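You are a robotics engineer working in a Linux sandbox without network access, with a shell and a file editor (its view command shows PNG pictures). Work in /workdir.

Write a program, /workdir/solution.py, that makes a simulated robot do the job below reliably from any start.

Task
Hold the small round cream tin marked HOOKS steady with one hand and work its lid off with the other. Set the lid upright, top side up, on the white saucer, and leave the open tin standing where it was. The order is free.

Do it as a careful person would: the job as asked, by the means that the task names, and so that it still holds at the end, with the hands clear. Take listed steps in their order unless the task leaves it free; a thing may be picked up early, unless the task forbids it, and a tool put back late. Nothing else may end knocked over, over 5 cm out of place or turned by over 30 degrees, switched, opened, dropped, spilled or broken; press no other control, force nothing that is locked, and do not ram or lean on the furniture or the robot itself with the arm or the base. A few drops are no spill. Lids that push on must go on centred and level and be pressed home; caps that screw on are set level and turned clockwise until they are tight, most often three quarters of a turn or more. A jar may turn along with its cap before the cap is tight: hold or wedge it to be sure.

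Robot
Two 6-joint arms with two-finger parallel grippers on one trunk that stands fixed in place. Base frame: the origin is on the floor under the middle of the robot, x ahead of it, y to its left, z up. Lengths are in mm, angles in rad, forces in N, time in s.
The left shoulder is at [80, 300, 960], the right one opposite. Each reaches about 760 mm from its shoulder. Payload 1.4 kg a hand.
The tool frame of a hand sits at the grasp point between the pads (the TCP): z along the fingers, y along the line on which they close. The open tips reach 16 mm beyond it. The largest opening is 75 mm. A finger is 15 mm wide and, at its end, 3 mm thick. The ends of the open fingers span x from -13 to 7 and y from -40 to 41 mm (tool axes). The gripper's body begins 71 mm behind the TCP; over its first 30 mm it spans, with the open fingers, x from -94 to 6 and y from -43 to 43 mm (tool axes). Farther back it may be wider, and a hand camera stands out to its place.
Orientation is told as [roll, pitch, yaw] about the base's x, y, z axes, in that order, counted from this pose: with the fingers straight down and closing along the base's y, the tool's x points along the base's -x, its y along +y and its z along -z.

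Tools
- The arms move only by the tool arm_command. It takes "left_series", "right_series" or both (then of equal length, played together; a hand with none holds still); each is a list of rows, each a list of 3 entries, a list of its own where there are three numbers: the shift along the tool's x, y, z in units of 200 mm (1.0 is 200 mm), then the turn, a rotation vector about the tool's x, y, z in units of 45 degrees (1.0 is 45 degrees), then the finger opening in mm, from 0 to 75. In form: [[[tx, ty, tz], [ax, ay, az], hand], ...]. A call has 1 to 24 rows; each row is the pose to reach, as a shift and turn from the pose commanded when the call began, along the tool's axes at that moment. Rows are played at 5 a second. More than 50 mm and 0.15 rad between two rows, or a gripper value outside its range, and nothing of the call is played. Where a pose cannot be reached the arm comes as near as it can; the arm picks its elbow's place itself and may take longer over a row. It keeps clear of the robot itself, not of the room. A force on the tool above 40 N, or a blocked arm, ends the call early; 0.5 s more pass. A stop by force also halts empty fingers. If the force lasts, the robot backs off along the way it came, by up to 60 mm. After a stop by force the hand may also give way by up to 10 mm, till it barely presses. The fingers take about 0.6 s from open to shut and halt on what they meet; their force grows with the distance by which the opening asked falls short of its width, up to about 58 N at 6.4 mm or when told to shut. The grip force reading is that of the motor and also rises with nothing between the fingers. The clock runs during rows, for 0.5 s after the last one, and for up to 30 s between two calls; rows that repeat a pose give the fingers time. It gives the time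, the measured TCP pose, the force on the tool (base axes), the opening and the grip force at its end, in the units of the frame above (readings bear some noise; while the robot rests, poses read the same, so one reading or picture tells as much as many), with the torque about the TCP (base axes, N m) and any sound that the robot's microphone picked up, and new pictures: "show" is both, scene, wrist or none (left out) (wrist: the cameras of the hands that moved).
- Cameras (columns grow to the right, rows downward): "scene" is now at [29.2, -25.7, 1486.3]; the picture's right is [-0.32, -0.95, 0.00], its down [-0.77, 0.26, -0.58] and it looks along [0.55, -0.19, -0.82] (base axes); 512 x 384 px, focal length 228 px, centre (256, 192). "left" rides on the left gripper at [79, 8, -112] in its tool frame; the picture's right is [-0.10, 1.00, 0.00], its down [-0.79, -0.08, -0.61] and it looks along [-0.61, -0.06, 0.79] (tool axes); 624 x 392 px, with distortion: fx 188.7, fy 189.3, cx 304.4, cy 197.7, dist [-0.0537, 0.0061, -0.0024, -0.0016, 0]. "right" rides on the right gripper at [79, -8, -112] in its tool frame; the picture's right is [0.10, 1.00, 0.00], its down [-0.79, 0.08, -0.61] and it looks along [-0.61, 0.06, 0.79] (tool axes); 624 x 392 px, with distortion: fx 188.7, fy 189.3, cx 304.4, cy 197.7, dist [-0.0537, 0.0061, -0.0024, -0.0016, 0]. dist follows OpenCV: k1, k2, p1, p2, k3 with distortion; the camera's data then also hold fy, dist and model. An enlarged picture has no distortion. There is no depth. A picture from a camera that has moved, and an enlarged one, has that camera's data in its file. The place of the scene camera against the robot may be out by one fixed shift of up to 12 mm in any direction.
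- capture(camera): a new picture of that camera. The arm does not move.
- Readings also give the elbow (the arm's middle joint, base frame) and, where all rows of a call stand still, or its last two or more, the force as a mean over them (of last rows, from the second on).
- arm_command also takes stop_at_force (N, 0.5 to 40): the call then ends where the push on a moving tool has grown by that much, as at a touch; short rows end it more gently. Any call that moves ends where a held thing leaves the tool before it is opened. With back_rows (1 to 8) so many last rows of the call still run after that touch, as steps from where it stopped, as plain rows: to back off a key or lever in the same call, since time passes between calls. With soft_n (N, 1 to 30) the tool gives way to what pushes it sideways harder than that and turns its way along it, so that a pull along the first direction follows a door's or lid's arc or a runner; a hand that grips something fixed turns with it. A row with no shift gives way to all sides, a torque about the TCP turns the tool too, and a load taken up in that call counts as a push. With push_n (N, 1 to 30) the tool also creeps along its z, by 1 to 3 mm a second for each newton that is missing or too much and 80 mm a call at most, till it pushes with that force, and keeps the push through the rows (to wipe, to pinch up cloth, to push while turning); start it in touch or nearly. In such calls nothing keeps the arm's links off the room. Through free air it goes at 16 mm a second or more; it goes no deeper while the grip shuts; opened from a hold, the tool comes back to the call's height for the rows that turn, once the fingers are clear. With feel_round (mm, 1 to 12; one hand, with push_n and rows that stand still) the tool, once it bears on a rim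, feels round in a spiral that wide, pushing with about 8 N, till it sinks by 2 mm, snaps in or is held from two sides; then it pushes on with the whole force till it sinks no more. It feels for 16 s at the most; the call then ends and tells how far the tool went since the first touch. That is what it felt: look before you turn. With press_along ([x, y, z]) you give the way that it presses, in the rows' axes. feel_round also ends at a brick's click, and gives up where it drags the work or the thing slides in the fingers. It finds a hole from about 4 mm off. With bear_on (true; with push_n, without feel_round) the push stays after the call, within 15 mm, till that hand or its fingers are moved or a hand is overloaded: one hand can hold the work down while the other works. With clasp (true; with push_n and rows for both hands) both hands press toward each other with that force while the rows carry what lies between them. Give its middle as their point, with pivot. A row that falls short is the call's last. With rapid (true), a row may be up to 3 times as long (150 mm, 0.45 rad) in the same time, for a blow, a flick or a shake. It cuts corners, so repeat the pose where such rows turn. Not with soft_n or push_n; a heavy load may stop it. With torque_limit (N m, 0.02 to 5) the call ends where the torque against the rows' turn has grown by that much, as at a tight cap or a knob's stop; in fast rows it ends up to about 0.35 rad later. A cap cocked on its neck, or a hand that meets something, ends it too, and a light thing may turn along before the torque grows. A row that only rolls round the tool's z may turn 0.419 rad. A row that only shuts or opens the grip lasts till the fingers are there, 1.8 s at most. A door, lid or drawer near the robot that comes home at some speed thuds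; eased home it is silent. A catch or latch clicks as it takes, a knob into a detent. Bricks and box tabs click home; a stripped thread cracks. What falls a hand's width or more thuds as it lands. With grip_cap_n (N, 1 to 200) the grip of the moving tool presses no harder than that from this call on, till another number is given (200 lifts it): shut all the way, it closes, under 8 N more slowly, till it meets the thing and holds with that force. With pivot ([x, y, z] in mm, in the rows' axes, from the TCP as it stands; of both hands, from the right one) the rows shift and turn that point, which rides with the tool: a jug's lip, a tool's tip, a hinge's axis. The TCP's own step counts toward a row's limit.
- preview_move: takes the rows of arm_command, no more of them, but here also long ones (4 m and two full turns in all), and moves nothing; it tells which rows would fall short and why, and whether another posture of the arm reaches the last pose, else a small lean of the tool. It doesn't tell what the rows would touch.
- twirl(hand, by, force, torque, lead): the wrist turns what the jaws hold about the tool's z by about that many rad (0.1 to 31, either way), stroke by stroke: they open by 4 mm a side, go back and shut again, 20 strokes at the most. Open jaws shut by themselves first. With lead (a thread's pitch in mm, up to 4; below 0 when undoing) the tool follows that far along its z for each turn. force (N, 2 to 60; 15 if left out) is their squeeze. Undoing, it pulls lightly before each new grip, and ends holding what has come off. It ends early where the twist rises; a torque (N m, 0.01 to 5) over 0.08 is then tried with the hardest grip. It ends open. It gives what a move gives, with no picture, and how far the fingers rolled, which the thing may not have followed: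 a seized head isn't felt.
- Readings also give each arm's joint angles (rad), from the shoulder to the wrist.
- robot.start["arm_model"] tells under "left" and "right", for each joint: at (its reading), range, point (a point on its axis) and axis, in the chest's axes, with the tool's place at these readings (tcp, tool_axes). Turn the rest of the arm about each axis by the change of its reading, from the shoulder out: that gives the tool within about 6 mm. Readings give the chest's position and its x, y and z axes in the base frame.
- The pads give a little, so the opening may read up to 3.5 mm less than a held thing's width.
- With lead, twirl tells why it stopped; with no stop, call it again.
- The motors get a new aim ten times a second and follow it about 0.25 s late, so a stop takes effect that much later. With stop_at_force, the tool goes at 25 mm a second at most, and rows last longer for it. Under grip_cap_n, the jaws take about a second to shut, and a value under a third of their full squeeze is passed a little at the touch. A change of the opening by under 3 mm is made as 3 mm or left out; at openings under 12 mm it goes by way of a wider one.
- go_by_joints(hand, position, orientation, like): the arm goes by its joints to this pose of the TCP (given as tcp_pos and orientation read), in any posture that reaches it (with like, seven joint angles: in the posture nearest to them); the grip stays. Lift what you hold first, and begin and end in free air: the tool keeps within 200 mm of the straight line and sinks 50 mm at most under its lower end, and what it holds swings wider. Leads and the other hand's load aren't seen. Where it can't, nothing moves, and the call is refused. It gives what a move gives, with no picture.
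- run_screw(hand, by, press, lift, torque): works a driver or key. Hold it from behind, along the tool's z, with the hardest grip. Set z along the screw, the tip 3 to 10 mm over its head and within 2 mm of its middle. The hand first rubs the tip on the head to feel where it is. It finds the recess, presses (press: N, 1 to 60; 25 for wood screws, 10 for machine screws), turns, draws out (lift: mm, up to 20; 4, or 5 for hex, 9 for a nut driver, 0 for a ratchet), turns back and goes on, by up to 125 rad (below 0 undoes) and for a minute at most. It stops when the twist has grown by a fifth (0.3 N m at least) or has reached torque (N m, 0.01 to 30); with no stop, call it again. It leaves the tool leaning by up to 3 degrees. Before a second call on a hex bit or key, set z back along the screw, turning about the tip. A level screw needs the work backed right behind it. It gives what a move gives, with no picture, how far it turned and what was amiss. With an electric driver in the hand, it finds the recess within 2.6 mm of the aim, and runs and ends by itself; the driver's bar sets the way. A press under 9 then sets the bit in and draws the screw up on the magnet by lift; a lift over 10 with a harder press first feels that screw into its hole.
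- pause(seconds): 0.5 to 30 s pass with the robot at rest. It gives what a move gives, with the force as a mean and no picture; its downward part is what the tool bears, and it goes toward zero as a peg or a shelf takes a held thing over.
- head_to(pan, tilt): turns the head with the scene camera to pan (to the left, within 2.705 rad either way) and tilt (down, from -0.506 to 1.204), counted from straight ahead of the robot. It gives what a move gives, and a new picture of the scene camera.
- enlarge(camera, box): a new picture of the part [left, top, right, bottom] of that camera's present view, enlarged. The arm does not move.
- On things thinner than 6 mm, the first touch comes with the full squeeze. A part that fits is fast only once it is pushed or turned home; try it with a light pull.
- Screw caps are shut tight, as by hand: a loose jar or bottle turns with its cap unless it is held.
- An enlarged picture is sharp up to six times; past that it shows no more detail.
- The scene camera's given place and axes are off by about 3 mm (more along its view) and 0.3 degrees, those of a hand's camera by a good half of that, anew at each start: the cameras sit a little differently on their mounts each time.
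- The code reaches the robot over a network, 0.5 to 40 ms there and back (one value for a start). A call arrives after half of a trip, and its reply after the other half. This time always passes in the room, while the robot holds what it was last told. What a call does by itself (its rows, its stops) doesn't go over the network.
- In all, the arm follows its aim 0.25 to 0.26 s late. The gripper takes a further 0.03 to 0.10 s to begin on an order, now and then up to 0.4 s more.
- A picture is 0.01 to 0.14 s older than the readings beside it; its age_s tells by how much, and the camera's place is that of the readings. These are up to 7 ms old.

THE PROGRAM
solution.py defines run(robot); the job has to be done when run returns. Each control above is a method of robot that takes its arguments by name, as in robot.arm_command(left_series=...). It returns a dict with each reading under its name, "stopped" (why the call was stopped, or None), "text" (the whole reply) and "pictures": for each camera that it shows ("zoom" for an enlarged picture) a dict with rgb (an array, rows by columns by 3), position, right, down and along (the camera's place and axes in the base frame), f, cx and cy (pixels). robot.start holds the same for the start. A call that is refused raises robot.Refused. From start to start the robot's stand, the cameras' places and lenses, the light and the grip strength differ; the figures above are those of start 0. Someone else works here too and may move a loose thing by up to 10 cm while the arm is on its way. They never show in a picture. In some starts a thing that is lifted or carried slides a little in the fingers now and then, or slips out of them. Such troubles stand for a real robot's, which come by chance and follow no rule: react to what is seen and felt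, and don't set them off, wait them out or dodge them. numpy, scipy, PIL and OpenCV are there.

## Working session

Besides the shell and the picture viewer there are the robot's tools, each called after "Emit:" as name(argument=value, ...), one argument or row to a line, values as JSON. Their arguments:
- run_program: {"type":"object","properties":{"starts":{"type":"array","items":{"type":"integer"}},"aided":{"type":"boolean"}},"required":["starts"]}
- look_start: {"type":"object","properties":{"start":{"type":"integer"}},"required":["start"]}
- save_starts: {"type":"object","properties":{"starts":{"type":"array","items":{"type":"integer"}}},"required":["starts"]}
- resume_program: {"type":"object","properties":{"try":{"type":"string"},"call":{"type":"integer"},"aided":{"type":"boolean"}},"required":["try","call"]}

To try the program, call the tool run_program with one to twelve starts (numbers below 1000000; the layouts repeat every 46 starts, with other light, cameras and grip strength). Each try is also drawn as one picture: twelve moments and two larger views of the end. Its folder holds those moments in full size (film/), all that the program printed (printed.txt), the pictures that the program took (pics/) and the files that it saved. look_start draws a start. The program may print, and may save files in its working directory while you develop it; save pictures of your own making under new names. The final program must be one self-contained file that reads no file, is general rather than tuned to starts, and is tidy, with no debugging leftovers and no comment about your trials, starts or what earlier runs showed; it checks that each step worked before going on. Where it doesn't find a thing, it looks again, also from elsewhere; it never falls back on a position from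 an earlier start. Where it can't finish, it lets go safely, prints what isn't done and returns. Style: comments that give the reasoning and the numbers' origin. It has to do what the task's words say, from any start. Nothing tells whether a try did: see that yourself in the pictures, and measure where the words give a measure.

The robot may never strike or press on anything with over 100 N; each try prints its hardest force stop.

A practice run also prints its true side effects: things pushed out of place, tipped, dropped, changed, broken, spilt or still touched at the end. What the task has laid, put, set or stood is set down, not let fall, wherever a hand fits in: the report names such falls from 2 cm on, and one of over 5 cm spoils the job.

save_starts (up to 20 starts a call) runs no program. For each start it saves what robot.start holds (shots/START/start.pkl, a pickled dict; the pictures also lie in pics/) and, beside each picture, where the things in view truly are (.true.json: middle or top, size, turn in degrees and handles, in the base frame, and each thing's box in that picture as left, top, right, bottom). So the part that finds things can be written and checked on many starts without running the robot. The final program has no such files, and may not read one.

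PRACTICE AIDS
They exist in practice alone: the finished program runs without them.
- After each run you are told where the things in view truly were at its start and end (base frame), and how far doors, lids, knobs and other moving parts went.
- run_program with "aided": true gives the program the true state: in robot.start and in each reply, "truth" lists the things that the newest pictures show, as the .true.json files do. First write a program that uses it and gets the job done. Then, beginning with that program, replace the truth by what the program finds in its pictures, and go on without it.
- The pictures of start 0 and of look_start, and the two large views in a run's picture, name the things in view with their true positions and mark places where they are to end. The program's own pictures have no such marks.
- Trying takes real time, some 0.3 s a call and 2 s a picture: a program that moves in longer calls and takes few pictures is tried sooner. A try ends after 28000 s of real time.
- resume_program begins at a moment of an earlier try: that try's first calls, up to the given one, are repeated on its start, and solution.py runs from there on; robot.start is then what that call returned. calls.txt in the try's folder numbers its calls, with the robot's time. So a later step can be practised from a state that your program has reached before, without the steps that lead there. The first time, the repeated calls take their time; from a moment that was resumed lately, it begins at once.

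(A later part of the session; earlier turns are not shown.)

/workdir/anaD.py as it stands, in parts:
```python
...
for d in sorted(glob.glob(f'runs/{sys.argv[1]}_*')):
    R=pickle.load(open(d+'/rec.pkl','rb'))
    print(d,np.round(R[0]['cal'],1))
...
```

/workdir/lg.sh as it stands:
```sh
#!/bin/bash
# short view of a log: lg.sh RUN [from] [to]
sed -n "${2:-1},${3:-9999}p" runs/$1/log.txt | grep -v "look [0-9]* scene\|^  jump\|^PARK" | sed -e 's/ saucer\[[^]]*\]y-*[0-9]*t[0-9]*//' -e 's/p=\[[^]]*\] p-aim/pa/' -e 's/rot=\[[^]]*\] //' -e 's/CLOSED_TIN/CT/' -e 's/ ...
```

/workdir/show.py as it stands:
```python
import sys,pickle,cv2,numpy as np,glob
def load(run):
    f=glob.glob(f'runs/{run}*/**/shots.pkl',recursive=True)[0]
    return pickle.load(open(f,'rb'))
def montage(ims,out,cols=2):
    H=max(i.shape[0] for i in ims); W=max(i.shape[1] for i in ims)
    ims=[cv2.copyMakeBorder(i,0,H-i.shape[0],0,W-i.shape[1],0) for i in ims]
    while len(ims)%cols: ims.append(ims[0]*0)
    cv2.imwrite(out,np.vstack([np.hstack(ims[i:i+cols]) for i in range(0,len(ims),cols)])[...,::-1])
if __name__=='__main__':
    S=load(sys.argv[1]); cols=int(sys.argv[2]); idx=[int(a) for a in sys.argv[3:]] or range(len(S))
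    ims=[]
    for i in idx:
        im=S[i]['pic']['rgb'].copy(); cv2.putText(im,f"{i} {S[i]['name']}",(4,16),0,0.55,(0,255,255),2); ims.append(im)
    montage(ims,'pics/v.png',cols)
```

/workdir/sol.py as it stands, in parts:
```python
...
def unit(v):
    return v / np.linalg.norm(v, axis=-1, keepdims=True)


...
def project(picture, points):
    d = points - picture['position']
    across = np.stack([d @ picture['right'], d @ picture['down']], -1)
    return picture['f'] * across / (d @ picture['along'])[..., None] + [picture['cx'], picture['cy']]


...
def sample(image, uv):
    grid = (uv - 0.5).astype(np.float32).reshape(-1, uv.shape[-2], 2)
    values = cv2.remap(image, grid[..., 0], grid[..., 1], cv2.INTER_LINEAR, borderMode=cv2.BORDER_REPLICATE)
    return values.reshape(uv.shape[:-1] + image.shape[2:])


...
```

```bash
cd /workdir && cat > anaE.py <<'E'
import pickle,glob,sys,numpy as np,cv2
from sol import *
rows=[];ims=[]
ANG=np.arange(-70,70.01,.25)
for d in sorted(glob.glob('runs/024_*')):
    R=pickle.load(open(d+'/rec.pkl','rb')); S=pickle.load(open(d+'/shots.pkl','rb'))
    for r in R:
        s=S[r['shot']]; f,a=s['seen']; p,Rt=r['pose']
        u=unit(Rt[:,2]-a*(Rt[:,2]@a)); v=np.cross(a,u)
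        A=np.radians(ANG); zs=np.arange(36,4,-.25)
        P=f+35.3*(-np.cos(A)[:,None]*u-np.sin(A)[:,None]*v)[None]+zs[:,None,None]*a
        im=sample(s['pic']['rgb'],project(s['pic'],P))
        r['un']=im; r['run']=d; rows.append(r)
pickle.dump(rows,open('rowsD.pkl','wb'))
from show import montage
montage([cv2.putText(r['un'].copy(),f"{r['az']-r['yaw']-90:.0f}",(4,16),0,.6,(0,255,255),2) for r in rows[::9]],'pics/v.png',2)
E
python3 anaE.py
```

```text
(no output)
```

View /workdir/pics/v.png

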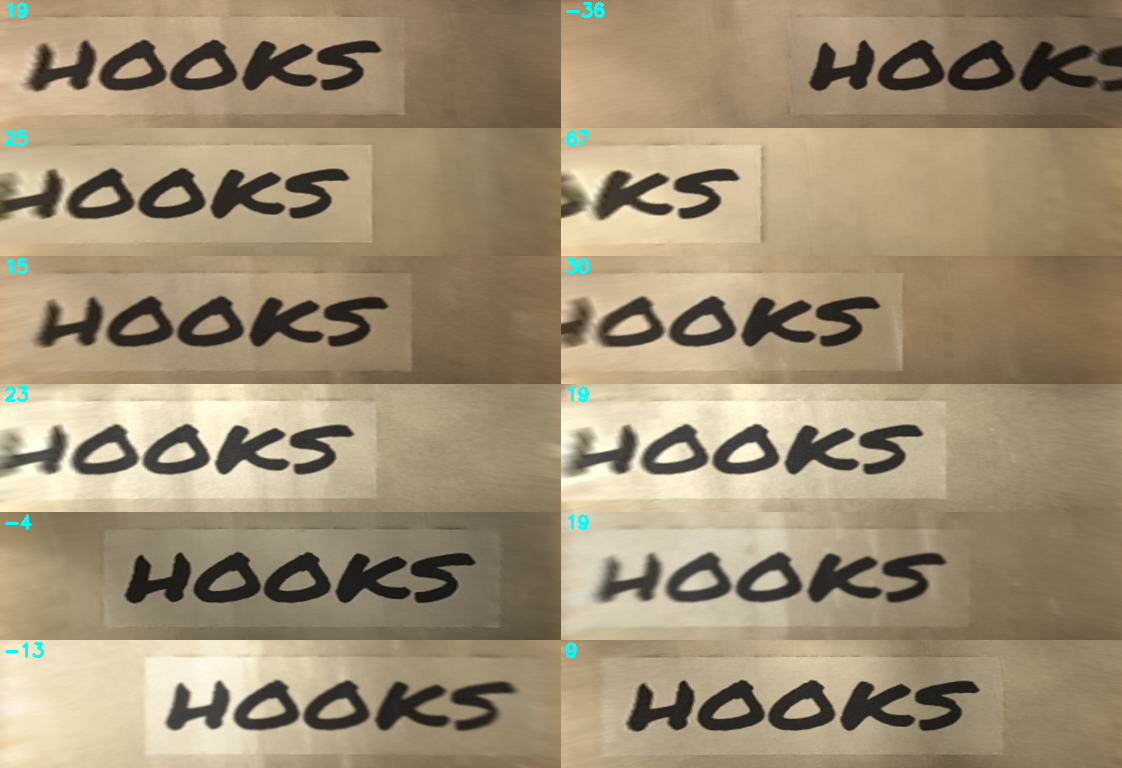

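```bash
cd /workdir && cat > anaF.py <<'E'
import pickle,numpy as np,cv2
rows=pickle.load(open('rowsD.pkl','rb'))
def ink(im):
    g=np.log(im.astype(np.float32).mean(2)+10)[25:105]; g=g-np.percentile(g,85,axis=0); return cv2.GaussianBlur(g,(0,0),2)
ref=[r for r in rows if abs(r['az']-r['yaw']-90+4)<.6][0]; T=np.pad(ink(ref['un'])[:,60:520],((0,0),(460,460)))
cen=np.nonzero(T.min(0)<-.5)[0]; c0=(cen[0]+cen[-1])/2; print('ink span deg',(cen[-1]-cen[0])/4)
for r in rows:
    I=ink(r['un'])[:,60:500]; m=cv2.matchTemplate(T,I,cv2.TM_CCOEFF_NORMED)[0]; m[:200]=0;m[-150:]=0; k=m.argmax()
    r['rel']=(k+220-c0)/4; r['m']=m[k]
import itertools
for run,g in itertools.groupby(rows,lambda r:r['run']):
    g=list(g); print(run,np.round([r['rel']-(r['az']-r['yaw']-90) for r in g],1))
pickle.dump(rows,open('rowsD.pkl','wb'))
rel=np.array([r['rel'] for r in rows]); s=np.array([r['tr'][-1][0] for r in rows]); h=np.array([r['tr'][-1][2] for r in rows]); ok=np.array([r['out'][-1][0]>72.3 and len(r['out'])>1 for r in rows])*1.
for name,sel in (('low',h<48.5),('mid',(h>=48.5)&(h<51)),('high',h>=51)):
    print(name,sel.sum(),'ok',ok[sel].mean().round(2))
    for y,nm in ((s,'s'),(ok,'ok')):
        out=[]
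        for N in range(6,41,2):
            A=np.c_[np.ones(sel.sum()),h[sel],np.cos(np.radians(rel[sel]*N)),np.sin(np.radians(rel[sel]*N))]; c=np.linalg.lstsq(A,y[sel],rcond=None)[0]
            r0=y[sel]-A[:,:2]@np.linalg.lstsq(A[:,:2],y[sel],rcond=None)[0]
            out.append(f"{N}:{1-((y[sel]-A@c)**2).sum()/(r0**2).sum():.2f}")
        print('  ',nm,' '.join(out))
E
python3 anaF.py
```

```text
ink span deg 87.25
runs/024_start10 [-0.2  1.   0.6  0.9  0.3  0.   0.4  0.  -0.6 -0.  -0.3 -0.  -0.  -0.3]
runs/024_start13 [1.5 0.7 1.2 1.5 1.4 2.1 1.1 1.5 1.7 2.3 2.7 2.2 2.  3. ]
runs/024_start16 [1.7 1.7 1.9 1.4 2.  1.1 1.4 1.9 1.7 2.2 1.9 1.5 1.7 1.6]
runs/024_start2 [2.6 3.8 3.3 3.7 2.8 3.8 3.3 4.  3.9]
runs/024_start3 [2.8 3.2 3.4 2.9 4.  3.5 3.6 3.5 3.1 3.4 3.8 3.3 3.9 3. ]
runs/024_start4 [-1.3 -1.9 -1.5 -0.8 -0.9 -1.8 -2.1 -1.  -0.6 -2.  -1.8 -1.4 -1.8 -1.9]
runs/024_start5 [-0.5 -1.8 -1.8 -1.  -2.2 -1.  -1.8 -2.1 -0.9 -1.6 -1.  -1.9 -1.4 -1.6]
runs/024_start7 [ 0.1  0.4  0.4  0.1  1.   0.3  0.8 -0.3  0.3  0.5  0.2 -0.1 -0.   0.5]
low 46 ok 0.41
   s 6:0.02 8:0.10 10:0.26 12:0.54 14:0.84 16:0.40 18:0.06 20:0.03 22:0.01 24:0.00 26:0.02 28:0.06 30:0.04 32:0.04 34:0.02 36:0.01 38:0.14 40:0.16
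   ok 6:0.01 8:0.06 10:0.14 12:0.32 14:0.45 16:0.12 18:0.01 20:0.00 22:0.00 24:0.05 26:0.04 28:0.04 30:0.03 32:0.01 34:0.02 36:0.03 38:0.06 40:0.06
mid 28 ok 0.5
   s 6:0.18 8:0.15 10:0.17 12:0.35 14:0.66 16:0.52 18:0.09 20:0.01 22:0.01 24:0.02 26:0.23 28:0.24 30:0.04 32:0.01 34:0.03 36:0.04 38:0.06 40:0.16
   ok 6:0.06 8:0.09 10:0.11 12:0.02 14:0.35 16:0.29 18:0.21 20:0.08 22:0.00 24:0.04 26:0.14 28:0.12 30:0.03 32:0.04 34:0.00 36:0.04 38:0.16 40:0.12
high 33 ok 0.21
   s 6:0.04 8:0.12 10:0.18 12:0.10 14:0.05 16:0.10 18:0.10 20:0.28 22:0.16 24:0.01 26:0.05 28:0.05 30:0.05 32:0.08 34:0.17 36:0.12 38:0.05 40:0.20
   ok 6:0.03 8:0.18 10:0.11 12:0.06 14:0.07 16:0.09 18:0.20 20:0.42 22:0.26 24:0.10 26:0.09 28:0.06 30:0.22 32:0.10 34:0.05 36:0.11 38:0.03 40:0.01
```

```bash
cd /workdir && cat > anaG.py <<'E'
import pickle,numpy as np
rows=pickle.load(open('rowsD.pkl','rb'))
def ph(r,N): P=360/N; return (r['rel']+P/2)%P-P/2
for name,lo,hi,N in (('low',0,48.5,14),('mid',48.5,51,14),('high',51,99,20)):
    print(name)
    for r in sorted([r for r in rows if lo<=r['tr'][-1][2]<hi],key=lambda r:ph(r,N)):
        t=r['tr'][-1]
        print(f"  14:{ph(r,14):5.1f} 20:{ph(r,20):5.1f} h{t[2]:.0f} s={t[0]:4.1f} ->",' '.join(f'{w}/{g:.0f}' for w,g in r['out'][:2]),f"s={r['s'][0]:.1f} dy{r['yaw2']-r['yaw']:.0f}",r['run'][14:])
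E
python3 anaG.py
```

```text
low
  14:-12.6 20: -4.9 h48 s=11.9 -> 71.0/0 s=16.0 dy-2 5
  14:-11.1 20: -3.4 h46 s=11.2 -> 71.1/0 s=19.7 dy5 4
  14:-11.1 20:  4.4 h46 s=11.9 -> 71.0/0 s=16.6 dy-4 3
  14:-10.6 20:  4.9 h47 s=12.6 -> 71.2/0 s=25.3 dy18 7
  14: -9.9 20:  0.4 h46 s=11.0 -> 71.2/6 s=14.9 dy-6 10
  14: -9.6 20: -1.9 h45 s=11.9 -> 71.6/3 s=15.4 dy-5 7
  14: -8.8 20:  6.6 h46 s=11.4 -> 71.3/8 s=15.5 dy-6 16
  14: -8.6 20: -0.9 h47 s=11.1 -> 73.3/19 72.9/44 s=11.6 dy-1 16
  14: -8.6 20: -0.9 h48 s=10.6 -> 72.5/9 69.6/25 s=16.8 dy-10 3
  14: -8.6 20: -0.9 h46 s=11.1 -> 71.5/4 s=14.5 dy-6 5
  14: -8.3 20: -0.6 h45 s=11.4 -> 71.3/10 s=14.7 dy-5 16
  14: -7.6 20: -7.6 h45 s=10.6 -> 72.6/12 71.8/35 s=12.0 dy-3 4
  14: -7.1 20:  0.6 h46 s=10.1 -> 72.0/5 70.8/30 s=13.9 dy-6 10
  14: -6.8 20:  0.9 h47 s=10.4 -> 71.5/5 s=14.1 dy-6 13
  14: -6.8 20:  8.6 h48 s=10.4 -> 72.2/8 71.8/36 s=13.1 dy-4 3
  14: -5.4 20: -5.4 h47 s= 9.6 -> 72.5/13 71.8/43 s=12.0 dy-2 5
  14: -4.9 20: -4.9 h48 s= 9.3 -> 72.6/16 72.6/37 s=11.7 dy-3 4
  14: -3.8 20:  3.9 h47 s= 9.1 -> 73.9/22 73.5/56 s=8.9 dy0 16
  14: -3.7 20:  6.6 h46 s= 8.5 -> 73.3/13 73.0/50 s=9.8 dy-2 4
  14: -2.5 20:  2.6 h46 s= 9.3 -> 73.7/26 73.6/52 s=9.5 dy0 13
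  14: -2.3 20:  5.4 h46 s= 9.7 -> 72.2/12 71.8/36 s=11.8 dy-4 3
  14: -1.6 20: -1.6 h48 s= 9.3 -> 74.0/15 73.5/49 s=9.0 dy0 10
  14: -0.4 20: -8.1 h48 s= 8.8 -> 73.5/15 73.0/39 s=9.5 dy0 10
  14: -0.1 20:  7.6 h46 s= 8.8 -> 72.5/12 72.2/37 s=11.6 dy-1 3
  14:  0.2 20:  7.9 h48 s= 9.9 -> 73.6/17 73.1/55 s=9.7 dy0 16
  14:  0.2 20:  7.9 h44 s= 8.8 -> 73.4/20 73.0/56 s=8.4 dy-1 16
  14:  0.4 20:  0.4 h46 s= 8.3 -> 73.8/28 73.5/56 s=8.1 dy0 5
  14:  0.6 20:  0.6 h48 s= 7.6 -> 74.1/24 73.7/57 s=7.9 dy1 4
  14:  0.7 20:  8.4 h48 s= 9.4 -> 73.8/22 73.3/55 s=9.3 dy0 16
  14:  0.9 20:  8.6 h46 s= 9.6 -> 72.2/7 71.4/34 s=12.9 dy0 3
  14:  1.9 20:  1.9 h46 s= 8.5 -> 73.7/23 73.3/56 s=8.4 dy0 4
  14:  1.9 20: -8.4 h47 s= 8.8 -> 70.4/52 s=13.9 dy1 2
  14:  2.3 20: -5.4 h46 s= 8.9 -> 73.3/18 72.6/45 s=10.1 dy2 4
  14:  2.4 20: -7.9 h45 s= 8.7 -> 73.7/27 73.5/51 s=8.9 dy0 13
  14:  3.4 20: -6.9 h45 s= 8.5 -> 72.9/17 72.5/56 s=9.7 dy2 3
  14:  4.4 20: -5.9 h46 s= 9.5 -> 73.2/17 72.8/41 s=10.2 dy2 7
  14:  6.2 20: -4.1 h46 s= 9.5 -> 72.8/21 72.4/51 s=10.9 dy2 13
  14:  7.6 20:  7.6 h46 s= 9.7 -> 72.5/8 72.0/33 s=11.9 dy3 10
  14:  7.8 20:  0.1 h47 s=10.3 -> 71.8/4 s=13.7 dy6 10
  14:  8.1 20:  8.1 h46 s=10.6 -> 72.0/12 71.6/35 s=12.9 dy5 7
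  14:  8.2 20:  5.6 h48 s=10.5 -> 72.6/16 72.4/52 s=12.1 dy2 13
  14:  8.4 20: -1.9 h47 s=10.2 -> 70.0/51 s=15.4 dy7 2
  14:  9.4 20: -8.6 h46 s=10.7 -> 71.2/7 s=15.1 dy6 7
  14: 10.2 20:  7.6 h47 s=11.2 -> 70.4/10 s=16.5 dy9 2
  14: 12.3 20:  4.6 h47 s=11.6 -> 72.0/0 67.0/0 s=42.3 dy-10 5
  14: 12.6 20: -5.4 h46 s=11.7 -> 72.0/0 67.0/0 s=25.7 dy15 5
mid
  14:-11.8 20: -4.1 h49 s=12.1 -> 70.0/0 s=34.9 dy0 10
  14:-11.6 20: -3.9 h49 s=12.2 -> 70.0/0 s=35.6 dy2 7
  14:-11.3 20: -3.6 h50 s=12.2 -> 71.2/0 s=21.2 dy7 7
  14:-11.3 20: -6.1 h49 s=12.3 -> 71.0/0 s=16.9 dy4 13
  14:-10.6 20:  4.9 h49 s=12.2 -> 71.0/0 s=19.2 dy1 3
  14:-10.6 20:  4.9 h50 s=12.1 -> 71.0/0 s=27.2 dy7 3
  14: -9.6 20:  8.4 h50 s=11.1 -> 70.0/5 s=17.3 dy-10 5
  14: -7.4 20:  2.9 h49 s= 9.8 -> 74.0/15 70.5/26 s=14.8 dy-8 10
  14: -7.3 20: -2.1 h49 s=11.3 -> 72.7/16 70.1/32 s=15.8 dy-7 13
  14: -5.3 20:  2.4 h49 s=10.2 -> 73.5/22 73.2/55 s=9.7 dy0 5
  14: -5.1 20:  2.6 h51 s=11.5 -> 73.6/20 73.2/50 s=11.3 dy0 7
  14: -1.6 20:  6.1 h49 s= 9.6 -> 73.6/18 73.2/41 s=10.2 dy-1 7
  14:  0.9 20:  8.6 h49 s= 9.8 -> 73.0/21 72.7/52 s=10.7 dy-1 13
  14:  1.4 20: -8.9 h51 s=11.5 -> 72.8/11 71.6/31 s=12.8 dy0 7
  14:  2.6 20:  2.6 h50 s=10.3 -> 73.8/22 73.2/55 s=10.2 dy0 5
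  14:  3.2 20: -7.1 h49 s= 9.2 -> 73.4/20 72.9/56 s=9.3 dy0 16
  14:  4.8 20: -2.9 h49 s=10.1 -> 73.7/23 73.3/57 s=10.0 dy0 4
  14:  5.2 20: -5.1 h49 s=10.0 -> 73.2/21 72.7/51 s=10.3 dy1 13
  14:  6.1 20: -1.6 h49 s= 9.9 -> 74.0/15 73.5/48 s=9.8 dy0 10
  14:  6.2 20: -4.1 h49 s= 9.4 -> 72.5/14 72.2/36 s=11.5 dy4 16
  14:  6.6 20: -1.1 h49 s=10.4 -> 74.0/16 73.5/49 s=10.0 dy0 10
  14:  7.2 20: -3.1 h50 s=10.7 -> 70.2/19 s=16.2 dy9 2
  14:  8.4 20:  8.4 h49 s=10.3 -> 73.0/18 72.6/45 s=10.9 dy0 4
  14:  8.6 20:  0.9 h49 s= 9.9 -> 73.7/20 73.3/56 s=9.9 dy0 4
  14:  8.7 20: -1.6 h50 s=10.3 -> 73.7/35 73.5/57 s=10.2 dy-1 2
  14:  9.4 20: -0.9 h49 s=10.8 -> 71.0/8 s=15.0 dy7 3
  14:  9.9 20: -8.1 h50 s=10.8 -> 73.0/16 71.8/50 s=12.8 dy3 5
  14: 11.7 20:  1.4 h50 s=11.5 -> 73.7/29 73.4/52 s=11.8 dy0 13
high
  14: -8.9 20: -8.9 h52 s=11.3 -> 72.0/5 71.0/33 s=15.3 dy-6 5
  14: -8.6 20: -8.6 h54 s=11.3 -> 70.0/0 s=27.6 dy-1 10
  14:  1.7 20: -8.6 h53 s=11.7 -> 69.3/12 s=17.9 dy-1 13
  14:  9.9 20: -8.1 h53 s=11.3 -> 71.1/0 s=43.4 dy-35 2
  14:  2.4 20: -7.9 h52 s=11.4 -> 71.2/0 s=40.6 dy-34 13
  14:  3.2 20: -7.1 h51 s=11.6 -> 73.3/17 70.6/29 s=15.5 dy1 16
  14: -6.9 20: -6.9 h52 s=10.9 -> 69.9/0 s=29.3 dy11 4
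  14: 11.6 20: -6.4 h52 s=11.1 -> 71.2/1 s=16.8 dy2 16
  14: -3.8 20: -6.4 h53 s=11.7 -> 71.1/0 s=31.7 dy-22 2
  14:  3.9 20: -6.4 h52 s=11.2 -> 71.0/0 s=24.1 dy3 3
  14:  4.2 20: -6.1 h53 s=11.4 -> 71.7/5 s=15.2 dy3 16
  14:  4.7 20: -5.6 h53 s=11.7 -> 70.0/0 s=28.1 dy1 16
  14:  4.9 20: -5.4 h53 s=11.5 -> 71.4/3 s=15.5 dy1 3
  14: -5.1 20: -5.1 h52 s=11.1 -> 70.7/0 s=29.1 dy2 4
  14:-12.6 20: -4.9 h55 s=10.5 -> 70.0/0 s=27.8 dy9 10
  14:-12.1 20: -4.4 h51 s=10.9 -> 72.2/6 65.0/0 s=45.0 dy3 4
  14: -9.8 20: -2.1 h52 s=11.8 -> 73.6/20 73.2/50 s=11.7 dy0 7
  14:  8.9 20: -1.4 h52 s=11.5 -> 73.7/29 73.3/56 s=11.2 dy0 2
  14: -8.8 20: -1.1 h53 s=11.2 -> 70.0/0 s=18.9 dy-10 16
  14: -8.1 20: -0.4 h51 s=10.9 -> 73.5/25 73.0/55 s=10.9 dy0 5
  14:  8.3 20:  0.6 h52 s=10.4 -> 73.0/16 72.2/36 s=13.0 dy0 4
  14: -9.4 20:  0.9 h52 s=11.0 -> 73.8/19 73.5/49 s=10.9 dy1 10
  14:  1.9 20:  1.9 h53 s=11.3 -> 70.0/0 s=36.3 dy34 10
  14: -4.6 20:  3.1 h52 s=11.5 -> 73.5/27 73.2/51 s=11.0 dy0 13
  14: 10.8 20:  3.1 h52 s=11.2 -> 73.2/22 72.8/54 s=11.5 dy1 5
  14:  6.9 20:  4.4 h52 s=11.4 -> 73.4/26 73.0/50 s=10.9 dy0 13
  14: -9.8 20:  5.6 h51 s=12.6 -> 71.1/0 s=25.7 dy-3 2
  14: -9.8 20:  5.6 h52 s=12.1 -> 71.4/3 s=16.1 dy-2 3
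  14:  5.9 20:  5.9 h53 s=11.9 -> 70.0/0 s=32.7 dy-26 7
  14: -0.3 20:  7.4 h53 s=11.6 -> 71.2/4 s=16.3 dy-1 7
  14:  7.4 20:  7.4 h53 s=11.8 -> 70.4/2 s=17.7 dy-3 7
  14:  8.6 20:  8.6 h52 s=11.4 -> 72.0/0 67.0/0 s=25.4 dy9 5
  14:  1.2 20:  8.9 h52 s=11.2 -> 69.9/0 s=25.2 dy2 3
```

```bash
cd /workdir && n=$(grep -n PULL_LID runs/023_start2/log.txt | cut -d: -f1 | head -1); W=250 ./lg.sh 023_start2 $((n-8)) $((n+32)); grep -n "look.*LID" runs/023_start2/log.txt | tail -32 | sed 's/.*sc=/sc=/' | cut -c1-200 | grep -o "s=[0-9.]* side.*h=[0-9.]*\|in lid[^t]*t[0-9]*" | paste - - | head -30
```

```text
 go 341 292.2 n=2 err=[-1.8 0.6 -0.3] [0.2 0.3 0.4] r pa=[-0.4 -4.1 0.9] F=[-9.4 -1.9 -0.8] w=75.0 g=0.0
 look 342 right #73 CT [532.8 6.6 864.1] ax[ 1.7 -1.8] q=0.81 sc=0.73 s=28.2 side=5.1 h=49.8 th=40.3 roll=-0.3 w=75.0 | tin[535. 2. 886.]y-73t0 in lid[535. 2. 908.]y-73t0
 look 345 right #74 CT [531.7 7.6 864.2] ax[ 1.8 -1.7] q=0.85 sc=0.70 s=15.8 side=0.2 h=47.9 th=40.0 roll=0.1 w=75.0 | tin[535. 2. 886.]y-73t0 in lid[535. 2. 908.]y-73t0
 jaws 349 r pa=[-7.4 -7.1 0.1] F=[-6.1 -4.1 0.5] w=73.7 g=34.4
 jaws 350 r pa=[-7.4 -7.1 0.1] F=[-5.8 -3.7 0.1] w=73.7 g=56.1
 SQ right CT True 73.7
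 look 351 right #75 CT [532.7 8.1 864.4] ax[ 1.8 -1.6] q=0.78 sc=0.68 s=8.4 side=-1.6 h=45.2 th=40.4 roll=0.6 w=73.7 | tin[536. 2. 886.]y-73t0 in lid[536. 2. 908.]y-73t0
 held right az=69 s=8.4 side=-1.6 h=45.2 th=40.4 roll=0.6 w=73.7
PULL_LID 351 299.5 []
 mv 352 l pa=[ 4.1 1.4 18.3] F=[-1. 1.7 6. ] w=65.8 g=54.5 | r p=[525.4 -14.8 916.6] p-aim=[-6.4 -6.9 -6.1] rot=[-0.6 1.9 -0.1] F=[-8.1 -3.9 -2.3] w=73.7 g=56.8
 mv 353 l pa=[ 4.7 1.2 26.7] F=[3. 1.1 6.4] w=65.8 g=54.5 | r p=[525.6 -15. 919.5] p-aim=[ -5.4 -7. -10.2] rot=[-1.5 1.9 -0.4] F=[ 1.5 0. -0.7] w=73.5 g=55.7
 mv 354 l pa=[ 5.1 0.8 33.4] F=[ 7. 0.8 10. ] w=65.8 g=54.8 | r p=[525.7 -15.1 920. ] p-aim=[ -4.3 -7.1 -16.7] rot=[-2.2 2. -0.7] F=[ 2.5 0.7 -2. ] w=73.5 g=56.3
 mv 355 l pa=[ 5.6 0.5 40. ] F=[ 5.6 1.5 11.9] w=65.8 g=54.3 | r p=[526.1 -16.3 920.2] p-aim=[ -2.9 -8.3 -23.5] rot=[-2.8 2. -1. ] F=[-2. -1. -4.4] w=73.5 g=56.3
 mv 356 l pa=[ 6.1 -0. 46.5] F=[ 0.1 3.8 10.7] w=65.6 g=54.8 | r p=[526.3 -16.8 920.6] p-aim=[ -1.3 -9.9 -30.1] rot=[-3.4 2.1 -1.3] F=[-1.6 0.7 -6.7] w=73.5 g=55.8
 !! 357 304.0 None ['heard: pop']
 mv 357 l pa=[ 7.3 -0.7 52.4] F=[-2.2 3.5 13.2] w=64.5 g=47.2 | r p=[525.6 -14. 925.3] p-aim=[ -0.5 -8.5 -32.4] rot=[-3.6 2.3 -1.4] F=[-2.3 -1.9 -4.9] w=73.5 g=56.0
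 mv 358 l pa=[ 8.5 -1.3 59.1] F=[ 0.5 3.6 15.6] w=64.7 g=57.9 | r p=[527.2 -9.3 955.5] p-aim=[ 2.1 -3. -9.2] rot=[-1.2 0.2 -0.6] F=[ 1. 0.1 -2.7] w=73.5 g=55.8
 mv 359 l pa=[0. 1.4 2.4] F=[ 0.2 0.5 -0.4] w=64.5 g=57.9 | r p=[524.1 -14.2 949.1] p-aim=[-0.3 0.8 7.3] rot=[ 0.7 -0.5 0.1] F=[-1.5 0.2 1.4] w=73.7 g=30.6
CARRY_TO 359 307.1 [(69, 40)]
 !! 360 309.4 stopped in row 6 (right hand): the held thing left the tool; the commanded pose is now the measured one ['stopped in row 6 (right hand): the held thing left the tool; the commanded pose is now the measured one']
 xx move a move ended early (stopped in row 6 (right hand): the held thing left the tool; the commanded pose is now the measured one)
 xx go a move ended early (stopped in row 6 (right hand): the held thing left the tool; the commanded pose is now the measured one)
 xx carry_to a move ended early (stopped in row 6 (right hand): the held thing left the tool; the commanded pose is now the measured one)
 xx open_tin a move ended early (stopped in row 6 (right hand): the held thing left the tool; the commanded pose is now the measured one)
LET_GO 360 309.4 []
RELEASE 360 309.4 []
 jaws 362 r pa=[-0.1 0.3 0.1] F=[-1.4 0.7 -0.7] w=75.0 g=0.0
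LOWER 364 314.5 []
 mv 365 l pa=[0.3 1.3 6.3] F=[ 5.8 -1.1 2.2] w=64.5 g=57.9
 mv 366 l pa=[0.4 1. 9.8] F=[8.9 0. 4. ] w=64.5 g=58.0
 mv 367 l pa=[ 0.4 0.8 13.8] F=[-0.2 0. 3. ] w=64.5 g=58.1
 mv 368 l pa=[ 0.8 1.3 17.6] F=[ 3.8 -1. 3.8] w=64.5 g=58.4
 mv 369 l pa=[ 0.9 0.9 21.3] F=[ 3.4 -0.4 6.5] w=64.5 g=57.3
 mv 370 l pa=[ 0.9 0.6 24.7] F=[-12.6 2.1 5.2] w=64.5 g=57.6
 mv 371 l pa=[ 1. 0.2 28.8] F=[-3.3 2.2 7.7] w=64.5 g=57.5
RELEASE 371 319.6 []
 jaws 373 l pa=[1. 1.1 2. ] F=[0.3 0.3 0. ] w=74.6 g=0.2
s=17.0 side=-0.2 h=13.1 th=40.0	in lid[523. -70. 869.]y-83t3
s=68.3 side=1.2 h=14.5 th=40.0	in lid[550. -55. 866.]y-107t0
s=22.8 side=2.5 h=14.4 th=39.8	in lid[550. -55. 866.]y-107t0
s=21.0 side=1.8 h=13.1 th=39.8	in lid[551. -56. 866.]y-107t0
s=41.2 side=-7.1 h=10.8 th=39.5	in lid[570. -40. 866.]y-121t0
s=29.7 side=4.2 h=12.6 th=40.2	in lid[570. -40. 866.]y-121t0
s=17.9 side=0.1 h=12.5 th=39.7	in lid[570. -40. 866.]y-121t0
s=46.4 side=-3.9 h=10.1 th=40.1	in lid[586. -31. 866.]y-110t0
s=25.7 side=3.1 h=17.6 th=39.7	in lid[586. -31. 866.]y-110t0
s=17.3 side=1.3 h=10.3 th=40.4	in lid[586. -31. 866.]y-110t0
s=43.9 side=1.3 h=11.1 th=40.4	in lid[597. -26. 866.]y-120t0
s=29.5 side=-2.7 h=16.2 th=39.6	in lid[597. -26. 866.]y-120t0
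s=17.6 side=0.6 h=13.2 th=39.7	in lid[601. -27. 866.]y-120t0
s=42.5 side=-5.9 h=11.6 th=40.2	in lid[612. -18. 866.]y-127t0
s=85.4 side=2.5 h=81.3 th=42.2	in lid[612. -18. 866.]y-127t0
s=59.2 side=-1.3 h=40.2 th=39.7	in lid[612. -18. 866.]y-127t0
s=27.8 side=0.4 h=15.5 th=39.9	in lid[612. -18. 866.]y-127t0
s=16.7 side=1.0 h=13.5 th=39.8	in lid[613. -19. 866.]y-127t0
s=51.7 side=-9.0 h=9.1 th=40.0	in lid[642.  -5. 866.]y-111t0
s=38.8 side=3.6 h=17.8 th=39.5	in lid[642.  -5. 866.]y-111t0
s=17.6 side=0.3 h=11.6 th=39.8	in lid[645.  -4. 866.]y-113t0
s=16.7 side=4.6 h=5.2 th=39.9	in lid[696.  35. 866.]y-103t0
s=40.7 side=8.4 h=5.8 th=40.3	in lid[696.  35. 866.]y-103t0
s=21.0 side=3.0 h=11.8 th=40.4	in lid[696.  35. 866.]y-103t0
s=14.8 side=-0.4 h=11.0 th=39.7	in lid[696.  35. 866.]y-103t0
s=19.4 side=4.7 h=11.2 th=40.0	in lid[696.  35. 866.]y-103t0
s=21.7 side=8.5 h=15.9 th=39.9	in lid[696.  35. 866.]y-103t0
s=18.1 side=5.1 h=12.7 th=39.8	in lid[696.  35. 866.]y-103t0
s=17.2 side=4.6 h=8.4 th=40.1	in lid[696.  35. 866.]y-103t0
in lid[696.  35. 866.]y-103t0	
```

```bash
cd /workdir && for s in 1 4 7; do grep -h "held\|SQ\|PULL_LID\|  mv" runs/023_start$s/log.txt | awk '/PULL_LID/{c=10} {if($1!="mv"|| c-->0) print}' | sed -e 's/l p=.*| r/r/' -e 's/rot=\[[^]]*\] //' -e 's/  */ /g'| cut -c1-150; done
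```

```text
 SQ right CLOSED_TIN False 71.8
 SQ right CLOSED_TIN False 72.0
 SQ right CLOSED_TIN True 73.0
 held right az=23 s=10.2 side=-0.5 h=46.6 th=40.2 roll=-0.0 w=73.0
 SQ left CLOSED_TIN True 69.6
 held left az=-91 s=-8.5 side=0.2 h=13.6 th=50.1 roll=-0.3 w=69.6
 SQ right CLOSED_TIN True 73.6
 held right az=69 s=9.4 side=-1.3 h=45.6 th=40.8 roll=0.6 w=73.6
PULL_LID 117 97.6 []
 mv 118 r p=[528.6 4.6 919.3] p-aim=[-4.3 -6.4 -4.7] F=[-8.4 -6.2 -2.1] w=73.6 g=53.3
 mv 119 r p=[528.7 4. 921.6] p-aim=[-4.2 -6.9 -9.4] F=[-7.5 -3.9 -3.9] w=73.6 g=53.6
 mv 120 r p=[529.7 2.2 923. ] p-aim=[ -3.1 -9. -15. ] F=[-1.9 -0.2 -3.8] w=73.6 g=53.1
 mv 121 r p=[529.9 1.5 924.7] p-aim=[ -2. -11.5 -20.3] F=[ 3. 0.7 -3.2] w=73.6 g=52.6
 mv 122 r p=[529.4 2.4 924.9] p-aim=[ -1.5 -12.9 -27.1] F=[-2.8 -1.9 -6.2] w=73.6 g=52.7
 mv 123 r p=[528.2 8.2 936.6] p-aim=[ -2. -8.7 -22.4] F=[-2.7 -2.2 -2.8] w=73.6 g=52.4
 mv 124 r p=[526.4 3.5 936.1] p-aim=[-2.2 -0.9 -8.6] F=[-7.2 -3.7 -2.6] w=73.6 g=23.3
 mv 135 r p=[ 589.5 -292.3 898.8] p-aim=[ 0.2 -0.3 5.2] F=[-4.6 0. 1.6] w=73.6 g=23.3
 mv 136 r p=[ 590. -292.8 894.7] p-aim=[ 0.3 -0.6 5.1] F=[-0.7 -0.7 2.1] w=73.6 g=23.2
 mv 137 r p=[ 591. -292.8 891.8] p-aim=[ 1.3 -0.8 6.2] F=[ 0.8 -0.5 1. ] w=73.6 g=22.8
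 SQ right OPEN_TIN True 65.6
 held right az=18 s=-5.6 side=-0.5 h=43.7 th=39.8 roll=-0.1 w=65.6
 SQ right CLOSED_TIN False 69.9
 SQ right CLOSED_TIN True 74.1
 held right az=29 s=8.2 side=0.5 h=48.3 th=39.9 roll=-0.1 w=74.1
 SQ left CLOSED_TIN True 69.5
 held left az=-91 s=-7.3 side=-0.8 h=14.1 th=50.0 roll=-0.3 w=69.5
 SQ right CLOSED_TIN True 73.0
 held right az=69 s=11.4 side=0.6 h=45.4 th=40.9 roll=0.2 w=73.0
PULL_LID 107 90.8 []
 mv 108 r p=[526.1 -4. 916.7] p-aim=[ -1.8 -13.4 -4.7] F=[-11.9 -8.2 -1. ] w=73.0 g=51.9
 mv 109 r p=[526.6 -4.2 918.5] p-aim=[ -1.2 -13.6 -9.9] F=[ 1.3 -2.6 1. ] w=73.0 g=51.1
 mv 110 r p=[526.7 -4.3 918.9] p-aim=[ -0.7 -13.8 -16.5] F=[ 4.2 -0.9 -3. ] w=73.0 g=50.6
 mv 111 r p=[526.9 -4.4 919.2] p-aim=[ 0.1 -14.2 -23.2] F=[ 1.2 -1.8 -4. ] w=73.0 g=51.2
 mv 112 r p=[527.2 -4.5 920.2] p-aim=[ 1.1 -14.6 -29.2] F=[10.6 3.1 -3.9] w=73.0 g=51.0
 mv 113 r p=[527.2 -4.5 920.8] p-aim=[ 2.1 -15. -35.6] F=[ 8. 0.6 -2.9] w=72.6 g=50.3
 mv 114 r p=[526.7 -5.5 922.2] p-aim=[ 2.5 -16.4 -41.2] F=[ 4. 1.3 -8.7] w=72.6 g=49.9
 mv 115 r p=[524.2 0.1 949.6] p-aim=[ 0.6 -12. -20.8] F=[-4.7 -4.1 -3.1] w=72.6 g=48.9
 mv 116 r p=[523.5 -3.9 944.6] p-aim=[-2.5 0.1 2.4] F=[-6.1 -2.2 -2.1] w=72.6 g=14.0
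 mv 129 r p=[ 600.6 -301.3 886.6] p-aim=[-0.4 -0.5 4.9] F=[-0.1 -0.4 1.3] w=72.6 g=13.3
 SQ right OPEN_TIN True 66.5
 held right az=18 s=-6.2 side=0.6 h=41.8 th=40.0 roll=-0.2 w=66.5
 SQ right CLOSED_TIN False 70.0
 SQ right CLOSED_TIN True 74.0
 held right az=28 s=9.1 side=-0.1 h=48.8 th=39.6 roll=-0.2 w=74.0
 SQ left CLOSED_TIN True 69.6
 held left az=-91 s=-3.4 side=-0.2 h=13.5 th=50.0 roll=-0.3 w=69.6
 SQ right CLOSED_TIN True 73.6
 held right az=69 s=10.8 side=-0.7 h=45.5 th=41.1 roll=0.9 w=73.6
PULL_LID 102 89.2 []
 mv 103 r p=[529. -3.2 919.2] p-aim=[-4.1 -9.5 -4.1] F=[-10.9 -6.2 -4.1] w=73.2 g=48.0
 mv 104 r p=[528.9 -3.5 920.9] p-aim=[-4.3 -9.9 -9.4] F=[-9.9 -4.6 -4.1] w=73.2 g=47.0
 mv 105 r p=[529.5 -3.9 921.7] p-aim=[ -3.8 -10.7 -15.6] F=[-7.6 -3.2 -4.9] w=73.2 g=47.1
 mv 106 r p=[529.4 -3.7 922.8] p-aim=[ -3.6 -11.2 -21.5] F=[-3.3 -1.3 -2.9] w=72.8 g=47.2
 mv 107 r p=[529.5 -4.3 924. ] p-aim=[ -3.3 -12.4 -27.3] F=[-5.7 -2.2 -6.2] w=72.8 g=46.4
 mv 108 r p=[532.8 3.1 941.9] p-aim=[ 0.3 -6. -16.4] F=[11. 5. -1.1] w=72.8 g=46.3
 mv 109 r p=[529.4 -3.1 937.5] p-aim=[ 0.3 -0.1 -6.9] F=[ 5. 2.2 -0.4] w=73.6 g=12.9
 mv 120 r p=[ 603.7 -299.2 892.4] p-aim=[-0.4 0.1 5.1] F=[-0.1 -1.6 1.1] w=73.6 g=13.4
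 mv 121 r p=[ 605. -298.9 889.9] p-aim=[0.2 0.2 6.6] F=[-1.1 0. 1.6] w=73.6 g=13.6
 mv 122 r p=[ 607.5 -299. 889.4] p-aim=[ 3.1 0.3 10.1] F=[ 1. -1.2 2.5] w=73.6 g=13.0
 SQ right OPEN_TIN True 66.4
 held right az=17 s=-5.4 side=0.2 h=41.3 th=40.0 roll=-0.2 w=66.4
```

```bash
cd /workdir && for s in 1 4 7 2; do echo == $s; grep -h "look [0-9]* left\|jaws [0-9]* l\|  go.* l p=" runs/023_start$s/log.txt | head -$([ $s = 2 ] && echo 22 || echo 10) | sed -e 's/ in lid.*//' -e 's/ saucer.*//' -e 's/p=\[[^]]*\] p-aim/pa/' -e 's/rot=\[[^]]*\] //' -e 's/  */ /g'| cut -c1-190; done
```

```text
== 1
 look 84 left #16 CLOSED_TIN [538.6 19.2 868.3] ax[0.1 2.7] q=0.90 sc=0.69 s=68.3 side=-0.1 h=89.7 th=47.1 roll=-1.0 w=75.0 | tin[535. 18. 886.]y-94t0
 go 86 73.0 n=2 err=[-0.3 -0.1 1.1] [-0. 0.1 0.1] l pa=[1.4 1.6 7.9] F=[-2.6 1.4 0.4] w=75.0 g=0.1
 look 87 left #17 CLOSED_TIN [537. 18.5 866.7] ax[0.1 2.6] q=0.78 sc=0.71 s=52.3 side=-1.9 h=39.0 th=49.9 roll=-0.1 w=75.0 | tin[535. 18. 886.]y-94t0
 go 89 75.3 n=2 err=[-0.7 1. -0.7] [ 0.4 0.4 -0.1] l pa=[ 1.3 -0.2 9.4] F=[0.6 0.7 0.9] w=75.0 g=0.0
 look 90 left #18 TIN_TOP [536.1 19.7 866.3] ax[0.2 2.7] q=0.88 sc=0.87 s=16.2 side=-2.0 h=15.6 th=49.6 roll=-0.4 w=75.0 | tin[535. 18. 886.]y-94t0
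 look 93 left #19 TIN_TOP [534.8 17.5 866. ] ax[0.2 2.6] q=0.81 sc=0.87 s=7.2 side=0.8 h=12.8 th=50.3 roll=0.3 w=75.0 | tin[535. 18. 886.]y-94t0
 jaws 97 l pa=[1. 1.6 6.9] F=[-2. 0.3 2. ] w=69.6 g=55.3
 jaws 98 l pa=[1.1 1.6 6.9] F=[-1.7 0.5 2.1] w=69.6 g=54.7
 look 99 left #20 TIN_TOP [535.4 19.4 865.6] ax[0.2 2.6] q=0.65 sc=0.87 s=-8.5 side=0.2 h=13.6 th=50.1 roll=-0.3 w=69.6 | tin[535. 18. 886.]y-94t0
 jaws 146 l pa=[0.4 0.1 0.2] F=[ 1.9 -0.2 0.2] w=75.0 g=0.1
== 4
 look 70 left #13 CLOSED_TIN [533.5 18.9 849.9] ax[ 1.2 -0.9] q=0.78 sc=0.73 s=80.2 side=-7.7 h=102.5 th=43.6 roll=-2.1 w=74.9 | tin[537. 20. 886.]y-90t0
 go 72 62.9 n=2 err=[1.5 0.3 3.2] [-0.2 -0.3 -0.3] l pa=[0.4 0.3 5.5] F=[-11.8 0.7 0.4] w=74.9 g=0.1
 look 73 left #14 CLOSED_TIN [532.8 16.1 848.5] ax[ 1.3 -1.1] q=0.71 sc=0.66 s=54.1 side=0.8 h=36.5 th=50.0 roll=0.3 w=74.9 | tin[537. 20. 886.]y-90t0
 go 79 68.2 n=6 err=[-1.7 0.2 -3.5] [ 0.3 0.4 -0.2] l pa=[ 9.8 -1. 27.9] F=[3.4 0.7 8. ] w=74.9 g=0.0
 look 80 left #15 TIN_TOP [534.4 16.2 850.8] ax[ 1.2 -1.1] q=0.83 sc=0.69 s=18.2 side=-0.5 h=15.8 th=49.7 roll=-0.3 w=74.9 | tin[537. 20. 886.]y-90t0
 look 83 left #16 TIN_TOP [534.7 15.5 851.9] ax[ 1.1 -1.2] q=0.75 sc=0.86 s=10.8 side=-3.9 h=13.8 th=50.3 roll=-0.3 w=74.9 | tin[537. 20. 886.]y-90t0
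 jaws 87 l pa=[16.2 15.1 29.4] F=[-5.1 5.9 9.1] w=69.5 g=46.4
 jaws 88 l pa=[16. 14.3 29.7] F=[ 1. 6. 13.] w=69.5 g=59.5
 look 89 left #17 TIN_TOP [533. 13.9 852.5] ax[ 1.1 -1.2] q=0.60 sc=0.89 s=-7.3 side=-0.8 h=14.1 th=50.0 roll=-0.3 w=69.5 | tin[535. 19. 886.]y-90t0
 jaws 138 l pa=[0.6 0.9 0. ] F=[ 0.7 -0.2 -0.3] w=74.9 g=0.1
== 7
 look 69 left #13 CLOSED_TIN [536.6 14.8 854.3] ax[-1.8 -0.5] q=0.74 sc=0.72 s=70.1 side=-8.1 h=98.0 th=43.8 roll=1.3 w=75.2 | tin[538. 17. 886.]y-91t0
 go 71 63.7 n=2 err=[0.3 0.5 3.1] [-0. -0.4 -0.1] l pa=[-0.7 1.9 -8.6] F=[ 0.5 0.6 -2.5] w=75.2 g=0.1
 look 72 left #14 CLOSED_TIN [534. 11.5 856.1] ax[-2.2 -0.5] q=0.75 sc=0.70 s=54.3 side=-1.4 h=33.5 th=50.0 roll=0.9 w=75.2 | tin[538. 17. 886.]y-91t0
 go 74 66.1 n=2 err=[-0.3 0.6 -0.4] [ 0.1 0.2 -0. ] l pa=[ 2.2 1.9 10.3] F=[3.8 0.9 3.6] w=75.2 g=0.2
 look 75 left #15 TIN_TOP [534.5 10.9 857. ] ax[-2.2 -0.5] q=0.88 sc=0.82 s=18.4 side=0.1 h=14.0 th=49.9 roll=-0.2 w=75.2 | tin[538. 17. 886.]y-91t0
 look 78 left #16 TIN_TOP [534.9 10.5 857.3] ax[-2.2 -0.5] q=0.71 sc=0.89 s=7.0 side=-0.4 h=12.9 th=50.3 roll=-0.2 w=75.2 | tin[538. 17. 886.]y-91t0
 jaws 82 l pa=[ 7.4 8.5 16.2] F=[-0.9 3.3 4.5] w=69.6 g=41.7
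 jaws 83 l pa=[ 7.4 8.5 16.2] F=[-0.6 2.4 5.6] w=69.6 g=52.8
 look 84 left #17 TIN_TOP [537. 9.7 857.3] ax[-2.2 -0.5] q=0.67 sc=0.88 s=-3.4 side=-0.2 h=13.5 th=50.0 roll=-0.3 w=69.6 | tin[540. 17. 886.]y-90t0
 jaws 130 l pa=[0.3 0.6 0.2] F=[ 0.9 0.3 -0.1] w=75.2 g=0.0
== 2
 look 83 left #16 CLOSED_TIN [537.4 14.3 851.5] ax[-1.2 -1.3] q=0.76 sc=0.70 s=78.1 side=-7.1 h=103.0 th=43.0 roll=0.1 w=75.0 | tin[539. 15. 886.]y-81t0
 go 86 73.1 n=3 err=[-0.4 0.9 -1.7] [-0.1 0. -0.4] l pa=[-2.6 1.4 -7.2] F=[ 3.5 0. -1.1] w=75.0 g=0.1
 look 87 left #17 CLOSED_TIN [536.3 10.2 853.9] ax[-1.5 -1.2] q=0.79 sc=0.72 s=54.7 side=-1.7 h=37.7 th=50.1 roll=0.3 w=75.0 | tin[539. 15. 886.]y-81t0
 go 89 75.5 n=2 err=[-1.4 -0.2 -0.7] [ 0.2 0.2 -0.3] l pa=[-0. 1.1 7.2] F=[-12.4 2.3 1.9] w=75.0 g=0.1
 look 90 left #18 TIN_TOP [536.8 10.2 855. ] ax[-1.6 -1.3] q=0.96 sc=0.83 s=18.7 side=-1.2 h=14.1 th=49.8 roll=-0.1 w=75.0 | tin[539. 15. 886.]y-81t0
 look 93 left #19 TIN_TOP [536.5 9.4 855.7] ax[-1.6 -1.3] q=0.75 sc=0.85 s=7.9 side=-0.9 h=13.9 th=50.0 roll=-0.4 w=75.0 | tin[539. 15. 886.]y-81t0
 jaws 97 l pa=[ 8.1 5.6 21.6] F=[-3.6 1.9 5.6] w=65.1 g=26.4
 jaws 98 l pa=[ 9.5 5.1 22.2] F=[-4.4 3. 4.6] w=74.8 g=0.1
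 go 100 84.9 n=2 err=[1.1 0.8 0.2] [0.2 0.1 0.5] l pa=[-0.1 -5.2 0. ] F=[-5.8 0.2 0.1] w=75.0 g=0.0
 look 101 left #20 TIN_TOP [539.2 7. 855.6] ax[-1.7 -1.3] q=0.94 sc=0.87 s=20.0 side=4.1 h=14.5 th=49.7 roll=-0.1 w=75.0 | tin[540. 10. 886.]y-74t0
 go 102 86.1 n=1 err=[-0.2 0.2 -2.9] [-0.1 0.3 -0.2] l pa=[ 0.2 -0.2 2.9] F=[-11.5 1.3 0. ] w=75.0 g=0.1
 look 103 left #21 TIN_TOP [538.6 7.1 854.9] ax[-1.7 -1.3] q=0.92 sc=0.84 s=18.4 side=-1.2 h=18.0 th=50.1 roll=-0.2 w=75.0 | tin[540. 10. 886.]y-74t0
 look 106 left #22 TIN_TOP [537.3 4. 855.8] ax[-1.7 -1.3] q=0.83 sc=0.85 s=11.0 side=-1.3 h=13.2 th=49.9 roll=-0.0 w=75.0 | tin[540. 10. 886.]y-74t0
 jaws 110 l pa=[ 3. 2.4 13.1] F=[-3.1 1.8 1.6] w=64.9 g=25.1
 jaws 111 l pa=[ 3.8 2.3 13.7] F=[0.1 0.9 3.7] w=74.8 g=0.1
 go 112 94.8 n=1 err=[ 0.7 1.2 -0.3] [ 0.2 -0.3 0. ] l pa=[-0.7 -1.2 0.3] F=[10.9 -1.4 0. ] w=74.8 g=0.1
 look 113 left #23 TIN_TOP [538.3 2.9 856.1] ax[-1.7 -1.2] q=0.85 sc=0.84 s=18.2 side=1.8 h=14.6 th=49.8 roll=0.4 w=74.8 | tin[539. 6. 886.]y-74t0
 go 115 96.9 n=2 err=[-1.4 -0.3 -0.3] [ 0.3 0.5 -0.2] l pa=[6. 1.2 1. ] F=[ 7.7 -0.2 0.3] w=74.8 g=0.1
 look 116 left #24 TIN_TOP [537.2 -0.1 856.2] ax[-1.8 -1.3] q=0.96 sc=0.87 s=21.5 side=-3.0 h=14.6 th=49.6 roll=-0.4 w=74.8 | tin[539. 6. 886.]y-74t0
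 look 119 left #25 TIN_TOP [537.5 0.3 856.6] ax[-1.8 -1.3] q=0.75 sc=0.88 s=7.3 side=-2.5 h=14.3 th=49.9 roll=-0.3 w=74.8 | tin[539. 6. 886.]y-74t0
 jaws 123 l pa=[ 1.6 2.7 11.9] F=[-4. 3. 2.9] w=64.7 g=21.7
 jaws 124 l pa=[ 1.6 2.2 12.2] F=[-5.7 2. 2.1] w=74.8 g=0.0
```

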